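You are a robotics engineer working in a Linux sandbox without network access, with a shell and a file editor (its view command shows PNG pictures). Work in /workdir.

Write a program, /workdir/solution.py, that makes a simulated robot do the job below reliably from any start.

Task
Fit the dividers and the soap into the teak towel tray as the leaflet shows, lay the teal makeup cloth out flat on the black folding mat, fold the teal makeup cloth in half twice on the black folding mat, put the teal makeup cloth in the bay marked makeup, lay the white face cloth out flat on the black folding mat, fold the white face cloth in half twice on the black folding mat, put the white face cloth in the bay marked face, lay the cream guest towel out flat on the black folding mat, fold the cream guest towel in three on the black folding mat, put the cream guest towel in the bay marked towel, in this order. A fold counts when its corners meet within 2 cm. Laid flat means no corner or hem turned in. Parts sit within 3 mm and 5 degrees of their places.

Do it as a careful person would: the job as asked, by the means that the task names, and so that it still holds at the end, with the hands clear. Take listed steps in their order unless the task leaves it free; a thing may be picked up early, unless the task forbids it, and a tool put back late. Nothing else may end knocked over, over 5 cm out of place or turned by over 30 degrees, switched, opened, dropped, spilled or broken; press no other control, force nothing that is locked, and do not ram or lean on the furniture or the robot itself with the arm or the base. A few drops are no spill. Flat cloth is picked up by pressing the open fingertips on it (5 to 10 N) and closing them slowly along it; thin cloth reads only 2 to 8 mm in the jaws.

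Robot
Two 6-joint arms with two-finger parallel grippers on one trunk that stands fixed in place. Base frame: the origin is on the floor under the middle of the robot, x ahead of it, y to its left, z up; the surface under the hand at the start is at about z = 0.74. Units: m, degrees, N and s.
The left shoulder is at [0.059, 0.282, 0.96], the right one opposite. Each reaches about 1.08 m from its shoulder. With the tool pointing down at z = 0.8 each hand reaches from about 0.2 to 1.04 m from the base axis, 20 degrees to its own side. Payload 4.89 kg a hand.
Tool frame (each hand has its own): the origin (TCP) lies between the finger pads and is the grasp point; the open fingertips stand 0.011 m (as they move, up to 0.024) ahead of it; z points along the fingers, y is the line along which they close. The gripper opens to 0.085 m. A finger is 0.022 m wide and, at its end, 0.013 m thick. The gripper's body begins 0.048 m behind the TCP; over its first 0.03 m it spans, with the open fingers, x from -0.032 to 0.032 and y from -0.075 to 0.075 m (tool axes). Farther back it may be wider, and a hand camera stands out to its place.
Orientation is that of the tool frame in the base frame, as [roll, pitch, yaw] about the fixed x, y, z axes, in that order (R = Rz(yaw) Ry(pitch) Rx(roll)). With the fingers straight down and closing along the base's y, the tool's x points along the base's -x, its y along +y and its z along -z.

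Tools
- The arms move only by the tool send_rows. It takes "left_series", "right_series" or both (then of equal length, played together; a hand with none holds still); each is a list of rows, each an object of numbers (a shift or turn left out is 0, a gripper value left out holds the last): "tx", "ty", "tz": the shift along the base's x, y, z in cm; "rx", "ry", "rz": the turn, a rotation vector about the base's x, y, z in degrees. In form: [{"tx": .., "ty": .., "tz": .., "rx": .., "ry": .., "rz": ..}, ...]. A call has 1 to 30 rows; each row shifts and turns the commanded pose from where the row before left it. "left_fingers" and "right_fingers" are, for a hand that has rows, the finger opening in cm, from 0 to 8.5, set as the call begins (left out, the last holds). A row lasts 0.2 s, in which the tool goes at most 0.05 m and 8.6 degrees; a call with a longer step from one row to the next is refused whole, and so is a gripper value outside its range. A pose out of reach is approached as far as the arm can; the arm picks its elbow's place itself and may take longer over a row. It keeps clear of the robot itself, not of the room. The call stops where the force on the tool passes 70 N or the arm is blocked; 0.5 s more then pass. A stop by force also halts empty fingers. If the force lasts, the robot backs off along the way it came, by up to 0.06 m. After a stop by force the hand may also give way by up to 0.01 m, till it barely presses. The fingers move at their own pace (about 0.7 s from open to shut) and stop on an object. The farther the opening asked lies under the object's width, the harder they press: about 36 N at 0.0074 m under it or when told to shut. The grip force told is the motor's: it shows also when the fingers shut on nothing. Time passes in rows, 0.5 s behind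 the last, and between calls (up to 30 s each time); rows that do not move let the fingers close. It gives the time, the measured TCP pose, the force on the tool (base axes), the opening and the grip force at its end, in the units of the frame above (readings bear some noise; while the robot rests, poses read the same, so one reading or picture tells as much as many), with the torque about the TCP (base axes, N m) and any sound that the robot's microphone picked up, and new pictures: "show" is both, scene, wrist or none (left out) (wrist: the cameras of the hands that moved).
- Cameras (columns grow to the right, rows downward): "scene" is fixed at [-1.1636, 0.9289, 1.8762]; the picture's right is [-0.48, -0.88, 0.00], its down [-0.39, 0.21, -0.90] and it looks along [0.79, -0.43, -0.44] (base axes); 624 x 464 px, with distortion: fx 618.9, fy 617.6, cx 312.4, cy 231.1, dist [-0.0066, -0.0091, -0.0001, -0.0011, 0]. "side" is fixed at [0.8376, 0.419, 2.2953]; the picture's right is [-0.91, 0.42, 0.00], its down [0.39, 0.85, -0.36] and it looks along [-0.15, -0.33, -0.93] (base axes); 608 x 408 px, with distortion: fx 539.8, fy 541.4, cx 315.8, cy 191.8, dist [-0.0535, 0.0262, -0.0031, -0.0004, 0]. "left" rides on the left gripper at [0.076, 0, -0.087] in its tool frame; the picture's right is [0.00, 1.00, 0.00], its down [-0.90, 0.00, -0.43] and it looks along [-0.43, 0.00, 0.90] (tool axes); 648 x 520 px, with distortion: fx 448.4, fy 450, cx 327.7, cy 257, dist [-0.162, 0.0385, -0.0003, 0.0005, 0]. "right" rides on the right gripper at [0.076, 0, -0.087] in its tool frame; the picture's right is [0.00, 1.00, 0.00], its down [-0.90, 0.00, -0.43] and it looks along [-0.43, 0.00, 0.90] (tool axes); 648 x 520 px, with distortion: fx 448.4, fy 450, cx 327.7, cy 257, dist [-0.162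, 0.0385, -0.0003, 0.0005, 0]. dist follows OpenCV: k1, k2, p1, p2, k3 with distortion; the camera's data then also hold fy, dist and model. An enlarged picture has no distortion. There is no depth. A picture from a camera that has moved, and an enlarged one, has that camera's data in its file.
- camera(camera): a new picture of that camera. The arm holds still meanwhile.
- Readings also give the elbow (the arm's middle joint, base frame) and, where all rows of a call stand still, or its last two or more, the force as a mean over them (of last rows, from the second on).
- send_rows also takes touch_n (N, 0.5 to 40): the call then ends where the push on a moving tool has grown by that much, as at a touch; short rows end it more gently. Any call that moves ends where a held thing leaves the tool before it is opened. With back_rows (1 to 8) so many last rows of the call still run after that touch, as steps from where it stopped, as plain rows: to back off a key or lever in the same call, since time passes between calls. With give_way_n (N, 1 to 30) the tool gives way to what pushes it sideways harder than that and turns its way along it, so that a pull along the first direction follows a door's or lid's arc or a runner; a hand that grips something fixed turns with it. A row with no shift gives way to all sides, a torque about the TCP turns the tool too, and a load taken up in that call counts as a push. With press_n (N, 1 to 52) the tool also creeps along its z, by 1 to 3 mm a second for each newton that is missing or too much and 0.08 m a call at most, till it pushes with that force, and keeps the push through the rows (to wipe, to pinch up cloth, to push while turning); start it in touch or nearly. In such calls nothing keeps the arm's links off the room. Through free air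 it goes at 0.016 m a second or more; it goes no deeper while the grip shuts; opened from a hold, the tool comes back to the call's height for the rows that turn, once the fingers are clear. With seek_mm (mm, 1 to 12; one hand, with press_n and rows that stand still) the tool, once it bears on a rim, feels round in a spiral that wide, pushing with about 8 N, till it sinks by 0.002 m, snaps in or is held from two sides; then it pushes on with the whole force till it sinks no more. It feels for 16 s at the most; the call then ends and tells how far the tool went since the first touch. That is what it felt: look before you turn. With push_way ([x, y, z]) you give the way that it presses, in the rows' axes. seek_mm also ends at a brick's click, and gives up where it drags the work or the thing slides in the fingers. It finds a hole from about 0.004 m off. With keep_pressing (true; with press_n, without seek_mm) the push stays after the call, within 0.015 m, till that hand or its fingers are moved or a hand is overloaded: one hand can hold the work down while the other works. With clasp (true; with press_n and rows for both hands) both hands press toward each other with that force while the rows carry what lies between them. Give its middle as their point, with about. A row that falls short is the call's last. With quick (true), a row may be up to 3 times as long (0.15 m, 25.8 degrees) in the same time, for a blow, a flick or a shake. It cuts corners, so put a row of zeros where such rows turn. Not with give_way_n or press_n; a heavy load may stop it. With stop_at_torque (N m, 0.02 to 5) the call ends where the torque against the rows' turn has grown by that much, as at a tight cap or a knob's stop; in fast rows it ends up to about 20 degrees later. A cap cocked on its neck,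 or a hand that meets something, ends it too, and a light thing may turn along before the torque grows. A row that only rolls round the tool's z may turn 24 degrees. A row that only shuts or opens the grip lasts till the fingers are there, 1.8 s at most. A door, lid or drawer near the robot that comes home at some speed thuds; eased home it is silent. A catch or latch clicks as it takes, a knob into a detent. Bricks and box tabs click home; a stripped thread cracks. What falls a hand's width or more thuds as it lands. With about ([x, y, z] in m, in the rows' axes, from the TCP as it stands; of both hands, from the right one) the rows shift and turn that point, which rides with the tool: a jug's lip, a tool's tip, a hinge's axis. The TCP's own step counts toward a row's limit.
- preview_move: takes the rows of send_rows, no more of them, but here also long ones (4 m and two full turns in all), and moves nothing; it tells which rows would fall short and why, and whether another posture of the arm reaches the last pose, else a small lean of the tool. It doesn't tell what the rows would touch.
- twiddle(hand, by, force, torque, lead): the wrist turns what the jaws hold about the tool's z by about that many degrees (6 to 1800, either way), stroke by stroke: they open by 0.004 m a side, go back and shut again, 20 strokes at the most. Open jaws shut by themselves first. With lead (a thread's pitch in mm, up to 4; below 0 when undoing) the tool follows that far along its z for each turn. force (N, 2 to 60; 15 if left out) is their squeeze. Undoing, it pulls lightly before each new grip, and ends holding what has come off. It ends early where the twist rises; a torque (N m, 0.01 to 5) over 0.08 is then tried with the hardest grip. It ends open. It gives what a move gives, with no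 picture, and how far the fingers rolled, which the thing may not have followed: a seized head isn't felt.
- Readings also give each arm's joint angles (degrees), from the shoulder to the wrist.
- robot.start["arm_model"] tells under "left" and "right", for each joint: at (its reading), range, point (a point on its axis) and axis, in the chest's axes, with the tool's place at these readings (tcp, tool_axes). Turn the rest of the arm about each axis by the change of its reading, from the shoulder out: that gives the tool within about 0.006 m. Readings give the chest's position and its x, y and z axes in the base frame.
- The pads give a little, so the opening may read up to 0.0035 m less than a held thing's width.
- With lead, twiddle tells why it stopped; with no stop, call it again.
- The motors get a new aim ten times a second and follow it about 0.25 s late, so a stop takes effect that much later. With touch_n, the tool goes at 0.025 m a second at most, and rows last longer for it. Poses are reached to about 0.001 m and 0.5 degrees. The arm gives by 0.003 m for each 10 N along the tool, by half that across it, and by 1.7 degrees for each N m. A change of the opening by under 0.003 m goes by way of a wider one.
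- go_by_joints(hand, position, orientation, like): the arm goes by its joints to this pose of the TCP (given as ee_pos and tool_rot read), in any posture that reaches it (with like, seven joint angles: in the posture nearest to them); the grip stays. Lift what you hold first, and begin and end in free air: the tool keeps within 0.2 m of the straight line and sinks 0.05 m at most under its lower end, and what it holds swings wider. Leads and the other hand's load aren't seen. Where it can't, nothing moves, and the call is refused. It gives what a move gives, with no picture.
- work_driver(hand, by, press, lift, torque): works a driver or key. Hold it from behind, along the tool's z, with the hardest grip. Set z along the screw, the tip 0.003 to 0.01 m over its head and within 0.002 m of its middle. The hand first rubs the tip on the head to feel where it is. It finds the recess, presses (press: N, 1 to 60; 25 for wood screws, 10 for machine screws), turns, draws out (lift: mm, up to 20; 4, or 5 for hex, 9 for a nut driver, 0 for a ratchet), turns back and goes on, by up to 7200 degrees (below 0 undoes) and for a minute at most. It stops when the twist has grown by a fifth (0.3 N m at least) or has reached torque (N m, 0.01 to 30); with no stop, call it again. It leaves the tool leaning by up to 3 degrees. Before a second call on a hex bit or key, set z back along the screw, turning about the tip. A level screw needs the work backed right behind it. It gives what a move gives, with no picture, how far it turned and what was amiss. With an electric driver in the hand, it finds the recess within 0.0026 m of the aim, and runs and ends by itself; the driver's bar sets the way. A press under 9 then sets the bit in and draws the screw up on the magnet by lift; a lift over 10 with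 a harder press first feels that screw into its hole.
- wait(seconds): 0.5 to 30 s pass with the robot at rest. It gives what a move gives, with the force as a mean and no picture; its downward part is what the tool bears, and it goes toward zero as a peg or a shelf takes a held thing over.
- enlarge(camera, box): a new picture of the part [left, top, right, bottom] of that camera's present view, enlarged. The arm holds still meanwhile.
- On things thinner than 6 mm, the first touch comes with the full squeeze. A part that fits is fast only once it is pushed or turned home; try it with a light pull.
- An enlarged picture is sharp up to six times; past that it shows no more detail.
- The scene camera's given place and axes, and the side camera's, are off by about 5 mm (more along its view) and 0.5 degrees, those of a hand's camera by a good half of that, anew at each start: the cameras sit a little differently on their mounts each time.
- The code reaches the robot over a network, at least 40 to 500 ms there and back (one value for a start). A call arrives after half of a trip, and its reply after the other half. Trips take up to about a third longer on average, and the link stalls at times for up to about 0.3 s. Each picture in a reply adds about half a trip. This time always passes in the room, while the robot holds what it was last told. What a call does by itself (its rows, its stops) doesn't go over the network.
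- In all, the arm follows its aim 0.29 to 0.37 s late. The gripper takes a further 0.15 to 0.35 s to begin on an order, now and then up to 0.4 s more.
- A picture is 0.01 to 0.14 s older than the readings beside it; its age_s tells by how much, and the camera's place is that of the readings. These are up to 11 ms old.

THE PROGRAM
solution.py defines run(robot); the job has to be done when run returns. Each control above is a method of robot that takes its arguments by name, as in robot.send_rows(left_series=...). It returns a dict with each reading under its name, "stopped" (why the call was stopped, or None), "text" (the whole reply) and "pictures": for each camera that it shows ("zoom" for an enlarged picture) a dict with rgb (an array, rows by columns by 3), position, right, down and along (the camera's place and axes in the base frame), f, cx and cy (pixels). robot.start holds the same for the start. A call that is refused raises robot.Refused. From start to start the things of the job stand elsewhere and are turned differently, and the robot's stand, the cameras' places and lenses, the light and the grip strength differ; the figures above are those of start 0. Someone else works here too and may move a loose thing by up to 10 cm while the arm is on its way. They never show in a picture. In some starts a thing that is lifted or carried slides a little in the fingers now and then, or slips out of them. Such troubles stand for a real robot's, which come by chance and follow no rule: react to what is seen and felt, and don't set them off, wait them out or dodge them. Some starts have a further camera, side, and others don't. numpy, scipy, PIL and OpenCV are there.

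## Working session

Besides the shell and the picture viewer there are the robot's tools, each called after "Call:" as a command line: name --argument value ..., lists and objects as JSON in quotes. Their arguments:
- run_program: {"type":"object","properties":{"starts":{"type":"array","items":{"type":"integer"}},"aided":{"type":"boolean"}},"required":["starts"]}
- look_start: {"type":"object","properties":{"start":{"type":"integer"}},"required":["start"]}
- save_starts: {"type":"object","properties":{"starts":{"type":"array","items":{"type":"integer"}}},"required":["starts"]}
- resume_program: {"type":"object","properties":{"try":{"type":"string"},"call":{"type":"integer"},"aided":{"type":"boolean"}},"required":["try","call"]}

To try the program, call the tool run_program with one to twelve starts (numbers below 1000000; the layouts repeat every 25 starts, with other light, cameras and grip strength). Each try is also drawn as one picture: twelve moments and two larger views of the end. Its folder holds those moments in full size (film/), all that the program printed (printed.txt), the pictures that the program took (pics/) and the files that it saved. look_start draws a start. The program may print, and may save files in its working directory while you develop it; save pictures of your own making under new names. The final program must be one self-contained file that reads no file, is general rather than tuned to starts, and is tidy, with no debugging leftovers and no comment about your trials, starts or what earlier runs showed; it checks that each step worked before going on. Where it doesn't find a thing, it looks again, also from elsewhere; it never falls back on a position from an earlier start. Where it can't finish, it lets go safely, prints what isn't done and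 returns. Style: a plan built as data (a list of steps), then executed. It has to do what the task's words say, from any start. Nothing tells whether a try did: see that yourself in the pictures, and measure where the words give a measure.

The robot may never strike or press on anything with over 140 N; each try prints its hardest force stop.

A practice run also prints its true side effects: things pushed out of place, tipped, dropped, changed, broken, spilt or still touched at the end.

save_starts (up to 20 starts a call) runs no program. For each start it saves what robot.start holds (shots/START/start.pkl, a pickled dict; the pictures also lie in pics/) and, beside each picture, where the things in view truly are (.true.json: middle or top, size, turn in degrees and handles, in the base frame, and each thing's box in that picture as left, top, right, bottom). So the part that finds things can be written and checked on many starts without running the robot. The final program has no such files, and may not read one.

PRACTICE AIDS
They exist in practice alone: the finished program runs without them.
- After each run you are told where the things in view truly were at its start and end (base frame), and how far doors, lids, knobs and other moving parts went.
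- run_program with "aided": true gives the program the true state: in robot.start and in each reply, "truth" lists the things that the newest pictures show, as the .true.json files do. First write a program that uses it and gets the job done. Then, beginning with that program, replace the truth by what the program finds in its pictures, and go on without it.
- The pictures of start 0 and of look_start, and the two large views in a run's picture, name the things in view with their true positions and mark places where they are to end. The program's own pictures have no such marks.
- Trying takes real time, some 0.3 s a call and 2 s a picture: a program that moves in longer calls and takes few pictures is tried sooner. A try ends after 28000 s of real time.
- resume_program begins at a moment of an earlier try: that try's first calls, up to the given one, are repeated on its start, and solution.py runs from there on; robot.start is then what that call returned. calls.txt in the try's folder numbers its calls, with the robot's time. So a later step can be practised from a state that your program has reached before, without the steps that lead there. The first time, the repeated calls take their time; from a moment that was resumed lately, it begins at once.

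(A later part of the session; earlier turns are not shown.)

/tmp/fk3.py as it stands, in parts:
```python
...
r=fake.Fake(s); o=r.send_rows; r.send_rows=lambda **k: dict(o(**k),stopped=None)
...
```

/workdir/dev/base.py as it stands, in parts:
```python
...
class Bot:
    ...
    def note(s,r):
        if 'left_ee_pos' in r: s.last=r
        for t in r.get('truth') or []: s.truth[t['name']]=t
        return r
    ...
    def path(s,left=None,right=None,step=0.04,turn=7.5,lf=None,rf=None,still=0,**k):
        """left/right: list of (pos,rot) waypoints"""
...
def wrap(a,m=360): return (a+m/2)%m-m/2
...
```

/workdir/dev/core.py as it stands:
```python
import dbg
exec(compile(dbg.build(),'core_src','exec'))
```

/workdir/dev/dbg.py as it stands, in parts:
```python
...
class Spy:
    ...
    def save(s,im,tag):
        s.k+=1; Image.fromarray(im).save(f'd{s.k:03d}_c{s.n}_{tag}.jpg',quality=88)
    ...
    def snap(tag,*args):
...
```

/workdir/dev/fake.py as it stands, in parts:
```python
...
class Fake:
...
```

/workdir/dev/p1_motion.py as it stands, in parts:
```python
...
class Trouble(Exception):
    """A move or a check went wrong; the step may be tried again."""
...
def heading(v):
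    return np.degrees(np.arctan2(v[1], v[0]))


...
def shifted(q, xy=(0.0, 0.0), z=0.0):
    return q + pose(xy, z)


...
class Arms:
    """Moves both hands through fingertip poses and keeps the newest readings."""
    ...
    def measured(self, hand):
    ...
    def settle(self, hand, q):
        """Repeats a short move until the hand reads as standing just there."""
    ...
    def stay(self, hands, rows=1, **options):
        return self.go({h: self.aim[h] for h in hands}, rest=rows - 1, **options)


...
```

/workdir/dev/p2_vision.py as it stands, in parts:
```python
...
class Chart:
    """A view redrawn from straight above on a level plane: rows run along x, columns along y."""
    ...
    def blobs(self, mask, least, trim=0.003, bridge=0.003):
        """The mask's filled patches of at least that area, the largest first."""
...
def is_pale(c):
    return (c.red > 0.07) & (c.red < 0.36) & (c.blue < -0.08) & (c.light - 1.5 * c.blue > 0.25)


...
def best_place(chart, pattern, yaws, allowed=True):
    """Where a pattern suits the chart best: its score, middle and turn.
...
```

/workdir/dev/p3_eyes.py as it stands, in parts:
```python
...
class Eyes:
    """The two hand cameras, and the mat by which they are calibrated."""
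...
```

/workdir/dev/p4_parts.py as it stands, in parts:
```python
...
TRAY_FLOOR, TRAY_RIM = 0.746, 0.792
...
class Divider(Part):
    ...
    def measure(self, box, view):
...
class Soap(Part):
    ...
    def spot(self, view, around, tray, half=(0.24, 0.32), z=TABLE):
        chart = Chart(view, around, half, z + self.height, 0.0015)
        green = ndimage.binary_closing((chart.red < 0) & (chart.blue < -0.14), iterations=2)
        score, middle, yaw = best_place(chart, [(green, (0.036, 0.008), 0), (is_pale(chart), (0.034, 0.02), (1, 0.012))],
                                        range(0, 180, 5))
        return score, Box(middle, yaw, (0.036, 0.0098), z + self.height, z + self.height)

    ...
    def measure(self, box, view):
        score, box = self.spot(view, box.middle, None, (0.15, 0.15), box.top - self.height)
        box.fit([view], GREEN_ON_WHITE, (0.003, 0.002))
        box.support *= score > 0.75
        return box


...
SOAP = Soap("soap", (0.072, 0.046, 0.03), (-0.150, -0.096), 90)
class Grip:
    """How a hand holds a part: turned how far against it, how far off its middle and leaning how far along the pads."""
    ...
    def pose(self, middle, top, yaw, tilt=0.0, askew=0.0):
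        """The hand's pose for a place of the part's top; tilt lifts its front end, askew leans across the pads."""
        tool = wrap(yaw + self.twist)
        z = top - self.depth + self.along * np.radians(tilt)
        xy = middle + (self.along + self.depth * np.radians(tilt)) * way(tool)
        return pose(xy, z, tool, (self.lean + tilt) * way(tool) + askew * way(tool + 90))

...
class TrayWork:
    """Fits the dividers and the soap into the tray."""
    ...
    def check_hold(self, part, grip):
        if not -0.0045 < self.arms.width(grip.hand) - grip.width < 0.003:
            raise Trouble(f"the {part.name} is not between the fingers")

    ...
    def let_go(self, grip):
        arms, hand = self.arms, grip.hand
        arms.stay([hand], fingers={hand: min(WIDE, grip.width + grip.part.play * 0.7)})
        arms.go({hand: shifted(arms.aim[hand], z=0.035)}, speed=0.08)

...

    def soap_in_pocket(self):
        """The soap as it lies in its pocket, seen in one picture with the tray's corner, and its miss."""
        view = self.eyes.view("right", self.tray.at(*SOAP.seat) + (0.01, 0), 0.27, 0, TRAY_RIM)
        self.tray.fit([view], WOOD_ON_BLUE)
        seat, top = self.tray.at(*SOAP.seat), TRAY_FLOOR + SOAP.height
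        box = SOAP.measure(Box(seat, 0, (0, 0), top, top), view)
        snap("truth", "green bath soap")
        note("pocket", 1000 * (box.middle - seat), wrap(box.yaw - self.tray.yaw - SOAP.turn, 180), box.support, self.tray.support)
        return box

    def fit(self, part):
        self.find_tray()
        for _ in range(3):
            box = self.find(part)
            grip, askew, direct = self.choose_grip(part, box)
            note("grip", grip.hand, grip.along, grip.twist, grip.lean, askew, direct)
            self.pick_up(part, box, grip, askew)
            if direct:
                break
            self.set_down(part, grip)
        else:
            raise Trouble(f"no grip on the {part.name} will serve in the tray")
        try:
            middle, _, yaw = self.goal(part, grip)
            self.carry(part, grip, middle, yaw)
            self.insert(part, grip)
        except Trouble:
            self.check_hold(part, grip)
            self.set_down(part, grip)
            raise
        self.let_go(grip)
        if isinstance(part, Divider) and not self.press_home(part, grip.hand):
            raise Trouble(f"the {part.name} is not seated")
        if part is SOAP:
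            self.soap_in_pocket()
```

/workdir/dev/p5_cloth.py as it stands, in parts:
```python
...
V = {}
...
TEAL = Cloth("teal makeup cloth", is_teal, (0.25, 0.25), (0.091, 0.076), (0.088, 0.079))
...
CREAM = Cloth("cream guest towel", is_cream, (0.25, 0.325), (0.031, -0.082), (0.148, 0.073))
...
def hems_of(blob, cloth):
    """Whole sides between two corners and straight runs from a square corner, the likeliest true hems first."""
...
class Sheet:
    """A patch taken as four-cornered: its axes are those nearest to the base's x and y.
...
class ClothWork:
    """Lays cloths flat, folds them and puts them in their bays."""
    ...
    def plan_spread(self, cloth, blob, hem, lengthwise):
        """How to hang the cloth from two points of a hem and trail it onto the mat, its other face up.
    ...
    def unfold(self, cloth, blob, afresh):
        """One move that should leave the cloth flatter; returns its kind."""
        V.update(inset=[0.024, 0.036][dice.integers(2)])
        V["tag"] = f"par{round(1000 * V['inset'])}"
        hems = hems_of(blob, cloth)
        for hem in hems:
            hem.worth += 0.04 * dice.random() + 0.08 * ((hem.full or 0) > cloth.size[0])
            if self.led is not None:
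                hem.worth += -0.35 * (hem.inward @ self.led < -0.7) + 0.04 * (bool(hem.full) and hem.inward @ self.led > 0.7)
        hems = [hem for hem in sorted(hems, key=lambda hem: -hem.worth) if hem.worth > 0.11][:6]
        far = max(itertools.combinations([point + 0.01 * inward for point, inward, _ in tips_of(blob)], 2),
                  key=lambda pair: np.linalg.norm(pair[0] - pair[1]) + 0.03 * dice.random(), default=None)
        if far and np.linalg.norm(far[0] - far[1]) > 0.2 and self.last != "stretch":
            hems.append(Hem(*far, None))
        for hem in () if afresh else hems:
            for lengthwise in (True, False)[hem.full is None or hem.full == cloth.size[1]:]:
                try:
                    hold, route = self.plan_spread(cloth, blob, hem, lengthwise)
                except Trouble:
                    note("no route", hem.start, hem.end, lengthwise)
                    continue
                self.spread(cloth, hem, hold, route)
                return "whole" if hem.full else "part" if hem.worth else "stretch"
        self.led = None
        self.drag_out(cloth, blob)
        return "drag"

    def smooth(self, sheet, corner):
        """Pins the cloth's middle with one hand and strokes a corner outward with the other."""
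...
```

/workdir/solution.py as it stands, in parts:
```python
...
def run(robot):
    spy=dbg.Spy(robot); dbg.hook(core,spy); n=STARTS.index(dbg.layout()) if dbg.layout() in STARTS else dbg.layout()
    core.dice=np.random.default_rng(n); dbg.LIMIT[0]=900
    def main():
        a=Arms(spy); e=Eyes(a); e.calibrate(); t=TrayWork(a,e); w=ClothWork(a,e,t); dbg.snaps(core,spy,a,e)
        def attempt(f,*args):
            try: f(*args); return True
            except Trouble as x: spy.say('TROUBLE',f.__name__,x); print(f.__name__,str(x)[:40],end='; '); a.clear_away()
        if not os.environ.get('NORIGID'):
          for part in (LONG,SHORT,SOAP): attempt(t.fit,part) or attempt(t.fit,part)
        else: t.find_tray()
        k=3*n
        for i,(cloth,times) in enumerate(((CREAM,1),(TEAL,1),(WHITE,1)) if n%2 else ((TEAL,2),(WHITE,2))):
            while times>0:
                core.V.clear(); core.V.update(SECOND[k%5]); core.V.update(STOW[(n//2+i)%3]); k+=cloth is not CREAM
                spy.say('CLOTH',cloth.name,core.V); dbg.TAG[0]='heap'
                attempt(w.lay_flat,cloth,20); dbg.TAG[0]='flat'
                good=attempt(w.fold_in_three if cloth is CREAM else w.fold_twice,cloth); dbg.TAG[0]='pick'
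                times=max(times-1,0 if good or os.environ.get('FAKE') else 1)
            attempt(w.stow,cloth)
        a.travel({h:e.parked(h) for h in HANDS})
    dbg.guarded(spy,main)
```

View /workdir/start0/pics/000_side.png

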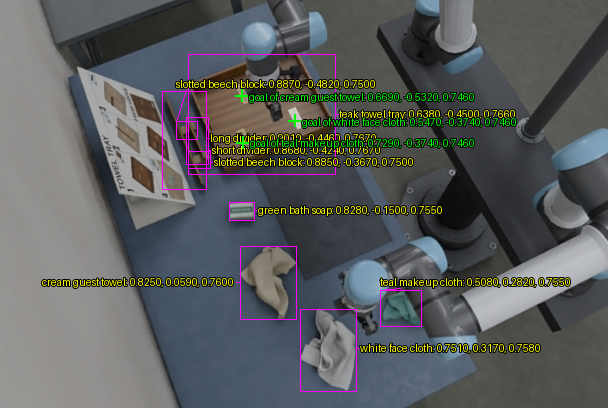

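```bash
cd /workdir; python - <<'E'
s=open('dev/p4_parts.py').read()
s=s.replace('''        score, middle, yaw = best_place(chart, [(green, (0.036, 0.008), 0), (is_pale(chart), (0.034, 0.02), (1, 0.012))],
                                        range(0, 180, 5))''','''        white = (np.abs(chart.red - 0.17) < 0.19) & (chart.blue < -0.08) & (chart.light - 1.5 * chart.blue > 0.25)
        score, middle, yaw = best_place(chart, [(green, (0.036, 0.008), 0), (white, (0.034, 0.02), (1, 0.012))], range(0, 180, 5))''')
s=s.replace("None, (0.15, 0.15), box.top - self.height)","None, (0.09, 0.09), box.top - self.height)")
a=s.index('    def soap_in_pocket'); b=s.index('    def fit(self, part)')
s=s[:a]+'''    def soap_miss(self):
        """How far the soap lies off its place and turn, seen in one picture with the tray's corner."""
        view = self.eyes.view("right", self.tray.at(*SOAP.seat) + (0.01, 0), 0.27, 0, TRAY_RIM)
        self.tray.fit([view], WOOD_ON_BLUE)
        seat, top = self.tray.at(*SOAP.seat), TRAY_FLOOR + SOAP.height
        box = SOAP.measure(Box(seat, 0, (0, 0), top, top), view)
        snap("truth", "green bath soap")
        note("pocket", 1000 * (box.middle - seat), wrap(box.yaw - self.tray.yaw - SOAP.turn, 180), box.support, self.tray.support)
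        if box.support < 0.4:
            raise Trouble("the soap is not in its pocket")
        return box.middle - seat, wrap(box.yaw - self.tray.yaw - SOAP.turn, 180)

    def centre_soap(self):
        """Takes the soap up again in its pocket and shifts it, until it lies in the middle."""
        arms, hand = self.arms, "right"
        for _ in range(5):
            miss, turn = self.soap_miss()
            if np.linalg.norm(miss) < 0.0016 and abs(turn) < 2.5:
                return
            grip = Grip(SOAP, hand, *SOAP.holds[1], 0)
            q = grip.pose(self.tray.at(*SOAP.seat) + miss, TRAY_FLOOR + SOAP.height, self.tray.yaw + SOAP.turn + turn)
            arms.go({hand: shifted(q, z=0.035)})
            arms.settle(hand, shifted(q, z=0.03))
            if arms.go({hand: q}, speed=0.03, touch_n=5):
                raise Trouble("the fingers met something beside the soap")
            open_at = arms.measured(hand)
            arms.stay([hand], fingers={hand: 0})
            self.check_hold(SOAP, grip)
            goal = open_at + pose(-miss - 0.5 * self.centred_by(open_at, q), 0.003, -turn)
            arms.settle(hand, goal)
            arms.go({hand: shifted(goal, z=-0.003)}, speed=0.03)
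            self.let_go(grip)
        raise Trouble("the soap won't lie in the middle of its pocket")

'''.replace("-miss - 0.5 * self.centred_by(open_at, q)","-miss")+s[b:]
s=s.replace("            self.soap_in_pocket()","            self.centre_soap()")
open('dev/p4_parts.py','w').write(s)

s=open('solution.py').read()
s=s.replace("attempt(t.fit,part) or attempt(t.fit,part)","attempt(t.fit,part) or attempt(t.fit,part) or attempt(t.fit,part)")
s=s.replace("dbg.LIMIT[0]=900","dbg.LIMIT[0]=1100")
s=s.replace("        k=3*n\n","""        if n==0 and not os.environ.get('FAKE'):
            for dy in (0.1,-0.1):
                try: spy.save(e.view('right',np.array([1.05,-0.43+dy]),0.3,0,0.87,55).rgb,'leaflet')
                except Trouble: pass
        k=3*n
""")
s=s.replace("""                attempt(w.lay_flat,cloth,20); dbg.TAG[0]='flat'
""","""                if not attempt(w.lay_flat,cloth,20): continue
                dbg.TAG[0]='flat'
""")
open('solution.py','w').write(s)
E
for s in 0 1 2 14; do (cd /tmp/x_start$s && timeout 250 python /tmp/fk3.py 2>&1 | tail -3 | cut -c1-400; grep -A12 '^# EXC' log.txt | head -20); done
```

```text
EXC TypeError('slice indices must be integers or None or have an __index__ method')
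0 [ 0.595 -0.07 ] noroute 0 t 47.0 cpu 1
# EXC Traceback (most recent call last):
  File "/workdir/dev/dbg.py", line 58, in guarded
    try: f()
         ~^^
  File "/workdir/solution.py", line 31, in main
    if not attempt(w.lay_flat,cloth,20): continue
           ~~~~~~~^^^^^^^^^^^^^^^^^^^^^
  File "/workdir/solution.py", line 17, in attempt
    try: f(*args); return True
         ~^^^^^^^
  File "core_src", line 1412, in lay_flat
  File "core_src", line 1356, in unfold
TypeError: slice indices must be integers or None or have an __index__ method
EXC TypeError('slice indices must be integers or None or have an __index__ method')
1 [0.645 0.28 ] noroute 2 t 49.8 cpu 3
# EXC Traceback (most recent call last):
  File "/workdir/dev/dbg.py", line 58, in guarded
    try: f()
         ~^^
  File "/workdir/solution.py", line 31, in main
    if not attempt(w.lay_flat,cloth,20): continue
           ~~~~~~~^^^^^^^^^^^^^^^^^^^^^
  File "/workdir/solution.py", line 17, in attempt
    try: f(*args); return True
         ~^^^^^^^
  File "core_src", line 1412, in lay_flat
  File "core_src", line 1356, in unfold
TypeError: slice indices must be integers or None or have an __index__ method
EXC TypeError('slice indices must be integers or None or have an __index__ method')
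2 [ 0.645 -0.22 ] noroute 0 t 46.6 cpu 0
# EXC Traceback (most recent call last):
  File "/workdir/dev/dbg.py", line 58, in guarded
    try: f()
         ~^^
  File "/workdir/solution.py", line 31, in main
    if not attempt(w.lay_flat,cloth,20): continue
           ~~~~~~~^^^^^^^^^^^^^^^^^^^^^
  File "/workdir/solution.py", line 17, in attempt
    try: f(*args); return True
         ~^^^^^^^
  File "core_src", line 1412, in lay_flat
  File "core_src", line 1356, in unfold
TypeError: slice indices must be integers or None or have an __index__ method
EXC TypeError('slice indices must be integers or None or have an __index__ method')
14 [ 0.695 -0.17 ] noroute 2 t 48.6 cpu 2
# EXC Traceback (most recent call last):
  File "/workdir/dev/dbg.py", line 58, in guarded
    try: f()
         ~^^
  File "/workdir/solution.py", line 31, in main
    if not attempt(w.lay_flat,cloth,20): continue
           ~~~~~~~^^^^^^^^^^^^^^^^^^^^^
  File "/workdir/solution.py", line 17, in attempt
    try: f(*args); return True
         ~^^^^^^^
  File "core_src", line 1412, in lay_flat
  File "core_src", line 1356, in unfold
TypeError: slice indices must be integers or None or have an __index__ method
```

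```bash
cd /workdir; sed -i 's/for lengthwise in (True, False)\[hem.full is None or hem.full == cloth.size\[1\]:\]:/for lengthwise in (True, False) if hem.full and hem.full < cloth.size[1] else (False,):/' dev/p5_cloth.py
cat > /tmp/rt.py <<'E'
import sys,os; sys.path[:0]=['/workdir/dev']
import core,fake,numpy as np
from core import *
def blob(t,half,yaw):
    c=Chart.__new__(Chart); c.cell=0.001; c.origin=t-(0.24,0.36); c.xy=c.origin+0.001*np.moveaxis(np.mgrid[:480,:720],0,-1); c.seen=np.ones((480,720),bool)
    return c.blobs(c.box(t,half,yaw),0.004)[0]
core.V.update(inset=0.024,iron=3)
for m in [(0.645,0.28),(0.645,-0.22),(0.695,-0.17),(0.495,-0.07),(0.645,0.08),(0.595,-0.07)]:
    m=np.array(m); r=fake.Fake(0); o=r.send_rows; r.send_rows=lambda **k: dict(o(**k),stopped=None)
    a=Arms(r); e=Eyes(a); e.mat=m; t=TrayWork(a,e); t.tray=Box(m+(0.043,-0.38),0,TRAY_HALF,TABLE,TRAY_RIM); w=ClothWork(a,e,t); out=[]
    for cl in (TEAL,CREAM):
        sh=Sheet(blob(m,cl.size/2-0.002,1))
        for c in sh.corners:
            got=[]; core.note=lambda *x: got.append(x) if x[0]=='smooth' else 0
            try: w.smooth(sh,c); out.append('/'.join(f'{np.linalg.norm(q[1:]):.0f}' for q in got[0][3]))
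            except Trouble as x: out.append('NO')
    out.append('|')
    for yaw in (1,91):
        b=blob(m,CREAM.size/2-0.002,yaw)
        for h in hems_of(b,CREAM):
            if h.full:
                s=f'{h.full*1000:.0f}@{heading(h.inward):.0f}:'
                for lw in (True,False)[int(h.full>0.3):]:
                    try: w.plan_spread(CREAM,b,h,lw); s+='L' if lw else 'x'
                    except Trouble: s+='-'
                out.append(s)
    print(m,*out)
E
python /tmp/rt.py; for s in 0 1 ; do (cd /tmp/x_start$s && timeout 250 python /tmp/fk3.py 2>&1 | tail -3 | cut -c1-400; grep -A12 '^# EXC' log.txt | head -20) & done; wait
```

```text
[0.645 0.28 ] 2/4 4/2 2/2 4/2 0/0 0/0 0/0 0/0 | 325@-179:x 250@-89:-- 250@91:-- 325@1:x 325@-89:x 250@-179:-x 250@1:-x 325@91:x
[ 0.645 -0.22 ] 2/2 2/2 2/2 2/2 0/0 0/0 0/0 0/0 | 325@-179:x 250@-89:-x 250@91:-- 325@1:x 325@-89:x 250@-179:-x 250@1:Lx 325@91:x
[ 0.695 -0.17 ] 2/2 2/2 2/2 2/2 0/0 0/0 0/0 0/0 | 325@-179:x 250@-89:-x 250@91:-- 325@1:x 325@-89:x 250@-179:-x 250@1:Lx 325@91:x
[ 0.495 -0.07 ] 2/2 2/2 2/2 2/2 0/0 0/0 0/0 0/0 | 325@-179:x 250@-89:Lx 250@91:-- 325@1:x 325@-89:x 250@-179:Lx 250@1:-x 325@91:x
[0.645 0.08 ] 2/2 2/2 2/2 2/2 0/0 0/0 0/0 0/0 | 325@-179:x 250@-89:-x 250@91:-- 325@1:x 325@-89:x 250@-179:Lx 250@1:Lx 325@91:x
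[ 0.595 -0.07 ] 2/2 2/2 2/2 2/2 0/0 0/0 0/0 0/0 | 325@-179:x 250@-89:Lx 250@91:-- 325@1:x 325@-89:x 250@-179:Lx 250@1:-x 325@91:x
stow the pinch is empty; stow the pinch is empty; stow the pinch is empty; 1 [0.645 0.28 ] noroute 6 t 531.6 cpu 15
stow the pinch is empty; stow the pinch is empty; 0 [ 0.595 -0.07 ] noroute 0 t 562.6 cpu 15
```

Call:
run_program --starts '[0,1,2,3,4,6,7,9,11,14,15,19]' --aided true

```text
start 0: the program ran to its end; ended at 1117 s after 494 calls; force stops 0; side effects: none; picture: runs/021_start0/film.png
truly, at the start (base frame, m): long divider middle [0.901, -0.446, 0.767], turned -89.0 degrees; short divider middle [0.868, -0.424, 0.767], turned -89.0 degrees; green bath soap middle [0.828, -0.15, 0.755], turned 159.0 degrees; teal makeup cloth middle [0.508, 0.282, 0.755]; black folding mat top [0.595, -0.07, 0.743], turned -90.0 degrees; bay marked makeup top [0.729, -0.374, 0.746], turned -90.0 degrees; white face cloth middle [0.751, 0.317, 0.758]; bay marked face top [0.547, -0.374, 0.746], turned -90.0 degrees; cream guest towel middle [0.825, 0.059, 0.76]; bay marked towel top [0.669, -0.532, 0.746], turned -90.0 degrees; teak towel tray middle [0.638, -0.45, 0.766], turned -90.0 degrees; slotted beech block middle [0.885, -0.367, 0.75], turned -89.0 degrees; slotted beech block middle [0.887, -0.482, 0.75], turned -89.0 degrees
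truly, at the end (base frame, m): long divider middle [0.635, -0.452, 0.769], turned 180.0 degrees; short divider middle [0.634, -0.372, 0.769], turned -90.0 degrees; green bath soap middle [0.484, -0.545, 0.761], turned 90.0 degrees; teal makeup cloth middle [0.516, -0.046, 0.754]; black folding mat top [0.595, -0.07, 0.743], turned -90.0 degrees; bay marked makeup top [0.726, -0.373, 0.746], turned -90.0 degrees; white face cloth middle [0.751, 0.317, 0.758]; bay marked face top [0.544, -0.373, 0.746], turned -90.0 degrees; cream guest towel middle [0.828, 0.058, 0.759]; bay marked towel top [0.666, -0.531, 0.746], turned -90.0 degrees
EXC TimeoutError('time')

start 1: the program ran to its end; ended at 1127 s after 503 calls; force stops 0; side effects: none; picture: runs/021_start1/film.png
truly, at the start (base frame, m): long divider middle [0.947, -0.036, 0.767], turned -84.0 degrees; short divider middle [0.912, -0.017, 0.767], turned -84.0 degrees; green bath soap middle [0.877, 0.241, 0.755], turned 9.0 degrees; teal makeup cloth middle [0.594, 0.628, 0.759]; black folding mat top [0.645, 0.28, 0.743], turned -90.0 degrees; white face cloth middle [0.841, 0.695, 0.757]; cream guest towel middle [0.88, 0.415, 0.762]; bay marked towel top [0.719, -0.182, 0.746], turned -90.0 degrees
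truly, at the end (base frame, m): long divider middle [0.687, -0.118, 0.769], turned -179.0 degrees; short divider middle [0.686, -0.038, 0.769], turned -89.0 degrees; green bath soap middle [0.54, -0.214, 0.761], turned -88.0 degrees; teal makeup cloth middle [0.579, 0.286, 0.758]; black folding mat top [0.645, 0.28, 0.743], turned -90.0 degrees; bay marked makeup top [0.777, -0.037, 0.746], turned -89.0 degrees; white face cloth middle [0.841, 0.695, 0.757]; bay marked face top [0.595, -0.04, 0.746], turned -89.0 degrees; cream guest towel middle [0.722, -0.198, 0.752]; bay marked towel top [0.72, -0.196, 0.746], turned -89.0 degrees; teak towel tray middle [0.687, -0.115, 0.766], turned -89.0 degrees
EXC TimeoutError('time')

start 2: the program ran to its end; ended at 1137 s after 530 calls; force stops 0; side effects: none; picture: runs/021_start2/film.png
truly, at the start (base frame, m): long divider middle [0.968, -0.569, 0.767], turned -79.0 degrees; short divider middle [0.932, -0.554, 0.767], turned -79.0 degrees; green bath soap middle [0.867, -0.261, 0.755], turned -63.0 degrees; teal makeup cloth middle [0.553, 0.125, 0.761]; black folding mat top [0.645, -0.22, 0.743], turned -90.0 degrees; bay marked makeup top [0.779, -0.524, 0.746], turned -90.0 degrees; white face cloth middle [0.806, 0.23, 0.758]; bay marked face top [0.597, -0.524, 0.746], turned -90.0 degrees; cream guest towel middle [0.932, -0.119, 0.759]; bay marked towel top [0.719, -0.682, 0.746], turned -90.0 degrees; teak towel tray middle [0.688, -0.6, 0.766], turned -90.0 degrees; slotted beech block middle [0.938, -0.494, 0.75], turned -79.0 degrees
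truly, at the end (base frame, m): long divider middle [0.687, -0.6, 0.769], turned -180.0 degrees; short divider middle [0.686, -0.521, 0.769], turned -90.0 degrees; green bath soap middle [0.536, -0.692, 0.761], turned -90.0 degrees; teal makeup cloth middle [0.658, -0.186, 0.747]; black folding mat top [0.645, -0.22, 0.743], turned -90.0 degrees; bay marked makeup top [0.777, -0.522, 0.746], turned -90.0 degrees; white face cloth middle [0.806, 0.23, 0.758]; bay marked face top [0.595, -0.522, 0.746], turned -90.0 degrees; cream guest towel middle [0.932, -0.119, 0.759]; bay marked towel top [0.717, -0.68, 0.746], turned -90.0 degrees
fit the fingers met something beside the soa; fit the soap is not in sight; fit the soap is not in sight; EXC TimeoutError('time')

start 3: the program did not end by itself; ended at 27520 s after 17916 calls; force stops 1, the hardest at 70 N; side effects: tw teal on the floor; picture: runs/021_start3/film.png
truly, at the start (base frame, m): long divider middle [0.898, -0.253, 0.767], turned -85.0 degrees; short divider middle [0.864, -0.234, 0.767], turned -85.0 degrees; green bath soap middle [0.834, -0.032, 0.755], turned 99.0 degrees; teal makeup cloth middle [0.535, 0.361, 0.762]; black folding mat top [0.595, 0.03, 0.743], turned -90.0 degrees; bay marked makeup top [0.729, -0.274, 0.746], turned -90.0 degrees; white face cloth middle [0.764, 0.385, 0.759]; bay marked face top [0.547, -0.274, 0.746], turned -90.0 degrees; cream guest towel middle [0.896, 0.097, 0.763]; bay marked towel top [0.669, -0.432, 0.746], turned -90.0 degrees
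truly, at the end (base frame, m): long divider middle [0.636, -0.353, 0.769], turned 180.0 degrees; short divider middle [0.635, -0.274, 0.769], turned -90.0 degrees; green bath soap middle [0.486, -0.447, 0.761], turned 90.0 degrees; teal makeup cloth middle [0.44, -0.312, 0.008]; black folding mat top [0.595, 0.03, 0.743], turned -90.0 degrees; bay marked makeup top [0.727, -0.274, 0.746], turned -90.0 degrees; white face cloth middle [0.764, 0.385, 0.759]; bay marked face top [0.545, -0.274, 0.746], turned -90.0 degrees; cream guest towel middle [0.677, -0.432, 0.754]; bay marked towel top [0.667, -0.432, 0.746], turned -90.0 degrees; teak towel tray middle [0.636, -0.35, 0.766], turned -90.0 degrees
ht; lay_flat the teal makeup cloth is not in sight; lay_flat the teal makeup cloth is not in sight; lay_flat the teal makeup cloth is not in sight; lay_flat the teal makeup cloth is not in sight; lay_flat the teal makeup cloth is not in sight; lay_flat the teal makeup cloth is not in sight; lay_flat the teal makeup cloth is not in sight; lay_flat the teal makeup cloth is not in sight; lay_flat the teal makeup cloth is not in sight; lay_flat the teal makeup cloth is not in sight; lay_flat the teal makeup cloth is not in sight; lay_flat the teal makeup cloth is not in sight; lay_flat the teal makeup cloth is not in sight; lay_flat the teal makeup cloth is not in sight; lay_flat the teal makeup cloth is not in sight; lay_flat the teal makeup cloth is not in sight; lay_flat the teal makeup cloth is not in sight; lay_flat the teal makeup cloth is not in sight; lay_flat the teal makeup cloth is not in sight; lay_flat the teal makeup cloth is not in sight; lay_flat the teal makeup cloth is not in sight; lay_flat the teal makeup cloth is not in sight; lay_flat the teal makeup cloth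 is not in sight; lay_flat the teal makeup cloth is not in sight; lay_flat the teal makeup cloth is not in sight; lay_flat the teal makeup cloth is not in sight; lay_flat the teal makeup cloth is not in sight; lay_flat the teal makeup cloth is not in sight; lay_flat the teal makeup cloth is not in sight; lay_flat the teal makeup cloth is not in sight; lay_flat the teal makeup cloth is not in sight; lay_flat the teal makeup cloth is not in sight; lay_flat the teal makeup cloth is not in sight; lay_flat the teal makeup cloth is not in sight; lay_flat the teal makeup cloth is not in sight; lay_flat the teal makeup cloth is not in sight; lay_flat the teal makeup cloth is not in sight; lay_flat the teal makeup cloth is not in sight; lay_flat the teal makeup cloth is not in sight; lay_flat the teal makeup cloth is not in sight; lay_flat the teal makeup cloth is not in sight; lay_flat the teal makeup cloth is not in sight; lay_flat the teal makeup cloth is not in sight; lay_flat the teal makeup cloth is not in sight; lay_flat the teal makeup cloth is not in sight; lay_flat the teal makeup cloth is not in sight; lay_flat the teal makeup cloth is not in sight; lay_flat the teal makeup cloth is not in sight; lay_flat the teal makeup cloth is not in sight; lay_flat the teal makeup cloth is not in sight; lay_flat the teal makeup cloth is not in sight; lay_flat the teal makeup cloth is not in sight;

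start 4: the program ran to its end; ended at 1117 s after 435 calls; force stops 0; side effects: none; picture: runs/021_start4/film.png
truly, at the start (base frame, m): long divider middle [0.959, -0.332, 0.767], turned -95.0 degrees; short divider middle [0.928, -0.307, 0.767], turned -95.0 degrees; green bath soap middle [0.916, -0.094, 0.755], turned -21.0 degrees; teal makeup cloth middle [0.65, 0.279, 0.76]; black folding mat top [0.645, -0.07, 0.743], turned -90.0 degrees; bay marked makeup top [0.779, -0.374, 0.746], turned -90.0 degrees; white face cloth middle [0.827, 0.335, 0.757]; bay marked face top [0.597, -0.374, 0.746], turned -90.0 degrees; cream guest towel middle [0.924, 0.012, 0.763]; bay marked towel top [0.719, -0.532, 0.746], turned -90.0 degrees
truly, at the end (base frame, m): long divider middle [0.687, -0.452, 0.769], turned 180.0 degrees; short divider middle [0.688, -0.373, 0.769], turned -90.0 degrees; green bath soap middle [0.537, -0.545, 0.761], turned -90.0 degrees; teal makeup cloth middle [0.644, -0.045, 0.745]; black folding mat top [0.645, -0.07, 0.743], turned -90.0 degrees; bay marked makeup top [0.778, -0.373, 0.746], turned -90.0 degrees; white face cloth middle [0.827, 0.335, 0.757]; bay marked face top [0.596, -0.373, 0.746], turned -90.0 degrees; cream guest towel middle [0.924, 0.012, 0.763]; bay marked towel top [0.718, -0.531, 0.746], turned -90.0 degrees
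lay_flat the teal makeup cloth won't lie flat; EXC TimeoutError('time')

start 6: the program ran to its end; ended at 1107 s after 431 calls; force stops 1, the hardest at 98 N; side effects: none; picture: runs/021_start6/film.png
truly, at the start (base frame, m): long divider middle [0.944, -0.377, 0.767], turned -94.0 degrees; short divider middle [0.913, -0.352, 0.767], turned -94.0 degrees; green bath soap middle [0.877, -0.075, 0.755], turned -100.0 degrees; teal makeup cloth middle [0.617, 0.408, 0.761]; black folding mat top [0.645, 0.03, 0.743], turned -90.0 degrees; bay marked makeup top [0.779, -0.274, 0.746], turned -90.0 degrees; white face cloth middle [0.805, 0.369, 0.759]; bay marked face top [0.597, -0.274, 0.746], turned -90.0 degrees; cream guest towel middle [0.955, 0.13, 0.76]; bay marked towel top [0.719, -0.432, 0.746], turned -90.0 degrees; teak towel tray middle [0.688, -0.35, 0.766], turned -90.0 degrees
truly, at the end (base frame, m): long divider middle [0.684, -0.351, 0.769], turned -180.0 degrees; short divider middle [0.684, -0.272, 0.769], turned -90.0 degrees; green bath soap middle [0.535, -0.445, 0.761], turned -90.0 degrees; teal makeup cloth middle [0.654, 0.034, 0.751]; black folding mat top [0.645, 0.03, 0.743], turned -90.0 degrees; bay marked makeup top [0.776, -0.273, 0.746], turned -90.0 degrees; white face cloth middle [0.805, 0.369, 0.759]; bay marked face top [0.594, -0.273, 0.746], turned -90.0 degrees; cream guest towel middle [0.71, 0.094, 0.752]; bay marked towel top [0.716, -0.431, 0.746], turned -90.0 degrees; teak towel tray middle [0.685, -0.349, 0.766], turned -90.0 degrees
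fit the soap is not between the fingers; fit the soap is not in sight; fit the soap is not in sight; stow stopped in row 3 (right hand): the force; fold_twice the second fold is crooked; EXC TimeoutError('time')

start 7: the program ran to its end; ended at 1110 s after 438 calls; force stops 0; side effects: none; picture: runs/021_start7/film.png
truly, at the start (base frame, m): long divider middle [0.872, -0.356, 0.767], turned -84.0 degrees; short divider middle [0.837, -0.337, 0.767], turned -84.0 degrees; green bath soap middle [0.826, -0.032, 0.755], turned 64.0 degrees; teal makeup cloth middle [0.482, 0.301, 0.762]; black folding mat top [0.545, -0.02, 0.743], turned -90.0 degrees; bay marked makeup top [0.679, -0.324, 0.746], turned -90.0 degrees; white face cloth middle [0.743, 0.357, 0.757]; bay marked face top [0.497, -0.324, 0.746], turned -90.0 degrees; cream guest towel middle [0.834, 0.099, 0.758]; bay marked towel top [0.619, -0.482, 0.746], turned -90.0 degrees; teak towel tray middle [0.588, -0.4, 0.766], turned -90.0 degrees; slotted beech block middle [0.849, -0.278, 0.75], turned -84.0 degrees; slotted beech block middle [0.861, -0.392, 0.75], turned -84.0 degrees; leaflet middle [1.02, -0.419, 0.873], turned -90.0 degrees
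truly, at the end (base frame, m): long divider middle [0.588, -0.402, 0.769], turned 180.0 degrees; short divider middle [0.589, -0.323, 0.769], turned -90.0 degrees; green bath soap middle [0.438, -0.496, 0.761], turned 90.0 degrees; teal makeup cloth middle [0.588, -0.048, 0.746]; black folding mat top [0.545, -0.02, 0.743], turned -90.0 degrees; bay marked makeup top [0.679, -0.322, 0.746], turned -90.0 degrees; white face cloth middle [0.743, 0.357, 0.757]; bay marked face top [0.497, -0.322, 0.746], turned -90.0 degrees; cream guest towel middle [0.834, 0.099, 0.758]; bay marked towel top [0.619, -0.48, 0.746], turned -90.0 degrees; teak towel tray middle [0.588, -0.398, 0.766], turned -90.0 degrees
lay_flat the teal makeup cloth won't lie flat; EXC TimeoutError('time')

start 9: the program ran to its end; ended at 1120 s after 506 calls; force stops 1, the hardest at 70 N; side effects: none; picture: runs/021_start9/film.png
truly, at the start (base frame, m): long divider middle [0.945, -0.203, 0.767], turned -88.0 degrees; short divider middle [0.911, -0.181, 0.767], turned -88.0 degrees; green bath soap middle [0.923, 0.038, 0.755], turned 105.0 degrees; teal makeup cloth middle [0.593, 0.381, 0.763]; black folding mat top [0.645, 0.08, 0.743], turned -90.0 degrees; bay marked makeup top [0.779, -0.224, 0.746], turned -90.0 degrees; white face cloth middle [0.789, 0.493, 0.757]; bay marked face top [0.597, -0.224, 0.746], turned -90.0 degrees; cream guest towel middle [0.902, 0.222, 0.757]; bay marked towel top [0.719, -0.382, 0.746], turned -90.0 degrees; teak towel tray middle [0.688, -0.3, 0.766], turned -90.0 degrees; slotted beech block middle [0.931, -0.238, 0.75], turned -88.0 degrees; slotted beech block middle [0.927, -0.123, 0.75], turned -88.0 degrees
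truly, at the end (base frame, m): long divider middle [0.7, -0.276, 0.77], turned -176.0 degrees; short divider middle [0.568, -0.172, 0.782], turned -85.0 degrees; green bath soap middle [0.538, -0.392, 0.761], turned 90.0 degrees; teal makeup cloth middle [0.635, 0.018, 0.755]; black folding mat top [0.645, 0.08, 0.743], turned -90.0 degrees; bay marked makeup top [0.779, -0.221, 0.746], turned -90.0 degrees; white face cloth middle [0.789, 0.493, 0.757]; bay marked face top [0.597, -0.222, 0.746], turned -90.0 degrees; cream guest towel middle [0.662, 0.034, 0.759]; bay marked towel top [0.719, -0.38, 0.746], turned -90.0 degrees; teak towel tray middle [0.688, -0.298, 0.766], turned -90.0 degrees
fit the long divider is not between the fing; fit the long divider is not between the fing; fit the long divider is not in sight; fit the short divider did not go down; fit the short divider did not go down; fit the short divider is not between the fin; lay_flat the cream guest towel won't lie flat; EXC TimeoutError('time')

start 11: the program ran to its end; ended at 1103 s after 514 calls; force stops 3, the hardest at 70 N; side effects: none; picture: runs/021_start11/film.png
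truly, at the start (base frame, m): long divider middle [0.793, -0.446, 0.767], turned -96.0 degrees; short divider middle [0.762, -0.42, 0.767], turned -96.0 degrees; green bath soap middle [0.728, -0.086, 0.755], turned 26.0 degrees; teal makeup cloth middle [0.46, 0.265, 0.76]; black folding mat top [0.495, -0.07, 0.743], turned -90.0 degrees; bay marked makeup top [0.629, -0.374, 0.746], turned -90.0 degrees; white face cloth middle [0.692, 0.322, 0.757]; bay marked face top [0.447, -0.374, 0.746], turned -90.0 degrees; cream guest towel middle [0.764, 0.028, 0.759]; bay marked towel top [0.569, -0.532, 0.746], turned -90.0 degrees; teak towel tray middle [0.538, -0.45, 0.766], turned -90.0 degrees; slotted beech block middle [0.786, -0.365, 0.75], turned -96.0 degrees; slotted beech block middle [0.774, -0.479, 0.75], turned -96.0 degrees; leaflet middle [0.959, -0.536, 0.873], turned -87.0 degrees
truly, at the end (base frame, m): long divider middle [0.535, -0.452, 0.769], turned -180.0 degrees; short divider middle [0.534, -0.373, 0.769], turned -90.0 degrees; green bath soap middle [0.386, -0.544, 0.761], turned 90.0 degrees; teal makeup cloth middle [0.534, 0.025, 0.759]; black folding mat top [0.495, -0.07, 0.743], turned -90.0 degrees; bay marked makeup top [0.626, -0.373, 0.746], turned -90.0 degrees; white face cloth middle [0.692, 0.322, 0.757]; bay marked face top [0.444, -0.373, 0.746], turned -90.0 degrees; cream guest towel middle [0.764, 0.028, 0.759]; bay marked towel top [0.566, -0.531, 0.746], turned -90.0 degrees; teak towel tray middle [0.535, -0.449, 0.766], turned -90.0 degrees
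fit the fingers met something beside the soa; fit the soap is not in sight; fit the soap is not in sight; EXC TimeoutError('time')

start 14: the program ran to its end; ended at 1131 s after 514 calls; force stops 0; side effects: none; picture: runs/021_start14/film.png
truly, at the start (base frame, m): long divider middle [0.989, -0.509, 0.767], turned -89.0 degrees; short divider middle [0.955, -0.488, 0.767], turned -89.0 degrees; green bath soap middle [0.936, -0.248, 0.755], turned -87.0 degrees; teal makeup cloth middle [0.655, 0.215, 0.758]; black folding mat top [0.695, -0.17, 0.743], turned -90.0 degrees; bay marked makeup top [0.829, -0.474, 0.746], turned -90.0 degrees; white face cloth middle [0.864, 0.162, 0.758]; bay marked face top [0.647, -0.474, 0.746], turned -90.0 degrees; cream guest towel middle [0.955, -0.108, 0.759]; bay marked towel top [0.769, -0.632, 0.746], turned -90.0 degrees
truly, at the end (base frame, m): long divider middle [0.736, -0.551, 0.769], turned -180.0 degrees; short divider middle [0.735, -0.472, 0.769], turned -90.0 degrees; green bath soap middle [0.586, -0.644, 0.761], turned -89.0 degrees; teal makeup cloth middle [0.711, -0.131, 0.748]; black folding mat top [0.695, -0.17, 0.743], turned -90.0 degrees; bay marked makeup top [0.827, -0.472, 0.746], turned -90.0 degrees; white face cloth middle [0.864, 0.162, 0.758]; bay marked face top [0.645, -0.472, 0.746], turned -90.0 degrees; cream guest towel middle [0.773, -0.639, 0.753]; bay marked towel top [0.767, -0.63, 0.746], turned -90.0 degrees
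fit the soap won't lie in the middle of its ; fit the soap is not in sight; fit the soap is not in sight; EXC TimeoutError('time')

start 15: the program did not end by itself; ended at 27647 s after 18113 calls; force stops 1, the hardest at 94 N; side effects: tw teal on the floor; picture: runs/021_start15/film.png
truly, at the start (base frame, m): long divider middle [0.993, -0.556, 0.763], turned -91.0 degrees; short divider middle [0.912, -0.418, 0.767], turned -91.0 degrees; green bath soap middle [0.903, -0.241, 0.755], turned 96.0 degrees; teal makeup cloth middle [0.599, 0.184, 0.765]; black folding mat top [0.645, -0.12, 0.743], turned -90.0 degrees; bay marked makeup top [0.779, -0.424, 0.746], turned -90.0 degrees; white face cloth middle [0.795, 0.26, 0.76]; bay marked face top [0.597, -0.424, 0.746], turned -90.0 degrees; cream guest towel middle [0.924, -0.009, 0.758]; bay marked towel top [0.719, -0.582, 0.746], turned -90.0 degrees; teak towel tray middle [0.688, -0.5, 0.766], turned -90.0 degrees
truly, at the end (base frame, m): long divider middle [0.677, -0.502, 0.769], turned 180.0 degrees; short divider middle [0.677, -0.423, 0.769], turned -90.0 degrees; green bath soap middle [0.832, -0.286, 0.755], turned 106.0 degrees; teal makeup cloth middle [0.472, 0.348, 0.009]; black folding mat top [0.645, -0.12, 0.743], turned -90.0 degrees; bay marked makeup top [0.769, -0.423, 0.746], turned -90.0 degrees; white face cloth middle [0.795, 0.26, 0.76]; bay marked face top [0.587, -0.423, 0.746], turned -90.0 degrees; cream guest towel middle [0.924, -0.009, 0.758]; bay marked towel top [0.709, -0.581, 0.746], turned -90.0 degrees
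ht; lay_flat the teal makeup cloth is not in sight; lay_flat the teal makeup cloth is not in sight; lay_flat the teal makeup cloth is not in sight; lay_flat the teal makeup cloth is not in sight; lay_flat the teal makeup cloth is not in sight; lay_flat the teal makeup cloth is not in sight; lay_flat the teal makeup cloth is not in sight; lay_flat the teal makeup cloth is not in sight; lay_flat the teal makeup cloth is not in sight; lay_flat the teal makeup cloth is not in sight; lay_flat the teal makeup cloth is not in sight; lay_flat the teal makeup cloth is not in sight; lay_flat the teal makeup cloth is not in sight; lay_flat the teal makeup cloth is not in sight; lay_flat the teal makeup cloth is not in sight; lay_flat the teal makeup cloth is not in sight; lay_flat the teal makeup cloth is not in sight; lay_flat the teal makeup cloth is not in sight; lay_flat the teal makeup cloth is not in sight; lay_flat the teal makeup cloth is not in sight; lay_flat the teal makeup cloth is not in sight; lay_flat the teal makeup cloth is not in sight; lay_flat the teal makeup cloth is not in sight; lay_flat the teal makeup cloth is not in sight; lay_flat the teal makeup cloth is not in sight; lay_flat the teal makeup cloth is not in sight; lay_flat the teal makeup cloth is not in sight; lay_flat the teal makeup cloth is not in sight; lay_flat the teal makeup cloth is not in sight; lay_flat the teal makeup cloth is not in sight; lay_flat the teal makeup cloth is not in sight; lay_flat the teal makeup cloth is not in sight; lay_flat the teal makeup cloth is not in sight; lay_flat the teal makeup cloth is not in sight; lay_flat the teal makeup cloth is not in sight; lay_flat the teal makeup cloth is not in sight; lay_flat the teal makeup cloth is not in sight; lay_flat the teal makeup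 cloth is not in sight; lay_flat the teal makeup cloth is not in sight; lay_flat the teal makeup cloth is not in sight; lay_flat the teal makeup cloth is not in sight; lay_flat the teal makeup cloth is not in sight; lay_flat the teal makeup cloth is not in sight; lay_flat the teal makeup cloth is not in sight; lay_flat the teal makeup cloth is not in sight; lay_flat the teal makeup cloth is not in sight; lay_flat the teal makeup cloth is not in sight; lay_flat the teal makeup cloth is not in sight; lay_flat the teal makeup cloth is not in sight; lay_flat the teal makeup cloth is not in sight; lay_flat the teal makeup cloth is not in sight; lay_flat the teal makeup cloth is not in sight;

start 19: the program ran to its end; ended at 1103 s after 486 calls; force stops 0; side effects: none; picture: runs/021_start19/film.png
truly, at the start (base frame, m): long divider middle [0.961, -0.215, 0.767], turned -88.0 degrees; short divider middle [0.927, -0.194, 0.767], turned -88.0 degrees; green bath soap middle [0.855, 0.039, 0.755], turned -180.0 degrees; teal makeup cloth middle [0.587, 0.401, 0.761]; black folding mat top [0.645, 0.08, 0.743], turned -90.0 degrees; bay marked makeup top [0.779, -0.224, 0.746], turned -90.0 degrees; white face cloth middle [0.83, 0.45, 0.757]; bay marked face top [0.597, -0.224, 0.746], turned -90.0 degrees; cream guest towel middle [0.924, 0.197, 0.764]; bay marked towel top [0.719, -0.382, 0.746], turned -90.0 degrees
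truly, at the end (base frame, m): long divider middle [0.688, -0.3, 0.769], turned 180.0 degrees; short divider middle [0.688, -0.221, 0.769], turned -90.0 degrees; green bath soap middle [0.537, -0.392, 0.761], turned 90.0 degrees; teal makeup cloth middle [0.621, 0.071, 0.747]; black folding mat top [0.645, 0.08, 0.743], turned -90.0 degrees; bay marked makeup top [0.779, -0.222, 0.746], turned -90.0 degrees; white face cloth middle [0.83, 0.45, 0.757]; bay marked face top [0.597, -0.221, 0.746], turned -90.0 degrees; cream guest towel middle [0.72, -0.379, 0.751]; bay marked towel top [0.718, -0.379, 0.746], turned -90.0 degrees; teak towel tray middle [0.687, -0.297, 0.766], turned -90.0 degrees
EXC TimeoutError('time')
```

```bash
cd /workdir; ls; ls dev tools; wc -l dev/p*_*.py solution.py
```

```text
dev
pics
runs
shots
solution.py
start0
tools
v
dev:
__pycache__
base.py
core.py
dbg.py
driver017.txt
fake.py
looks.py
off.py
old_p2.txt
old_p5.txt
old_p5b.txt
old_p5c.txt
old_p5d.txt
p1_motion.py
p2_vision.py
p3_eyes.py
p4_parts.py
p5_cloth.py
replay.py
truth.py
vis.py

tools:
crop.py
grid.py
hems.py
last.sh
mont.py
near.py
near2.py
pair.py
seq.py
states.sh
summ.py
tab.py
  299 dev/p1_motion.py
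  313 dev/p2_vision.py
   68 dev/p3_eyes.py
  317 dev/p4_parts.py
  591 dev/p5_cloth.py
   37 solution.py
 1625 total
```

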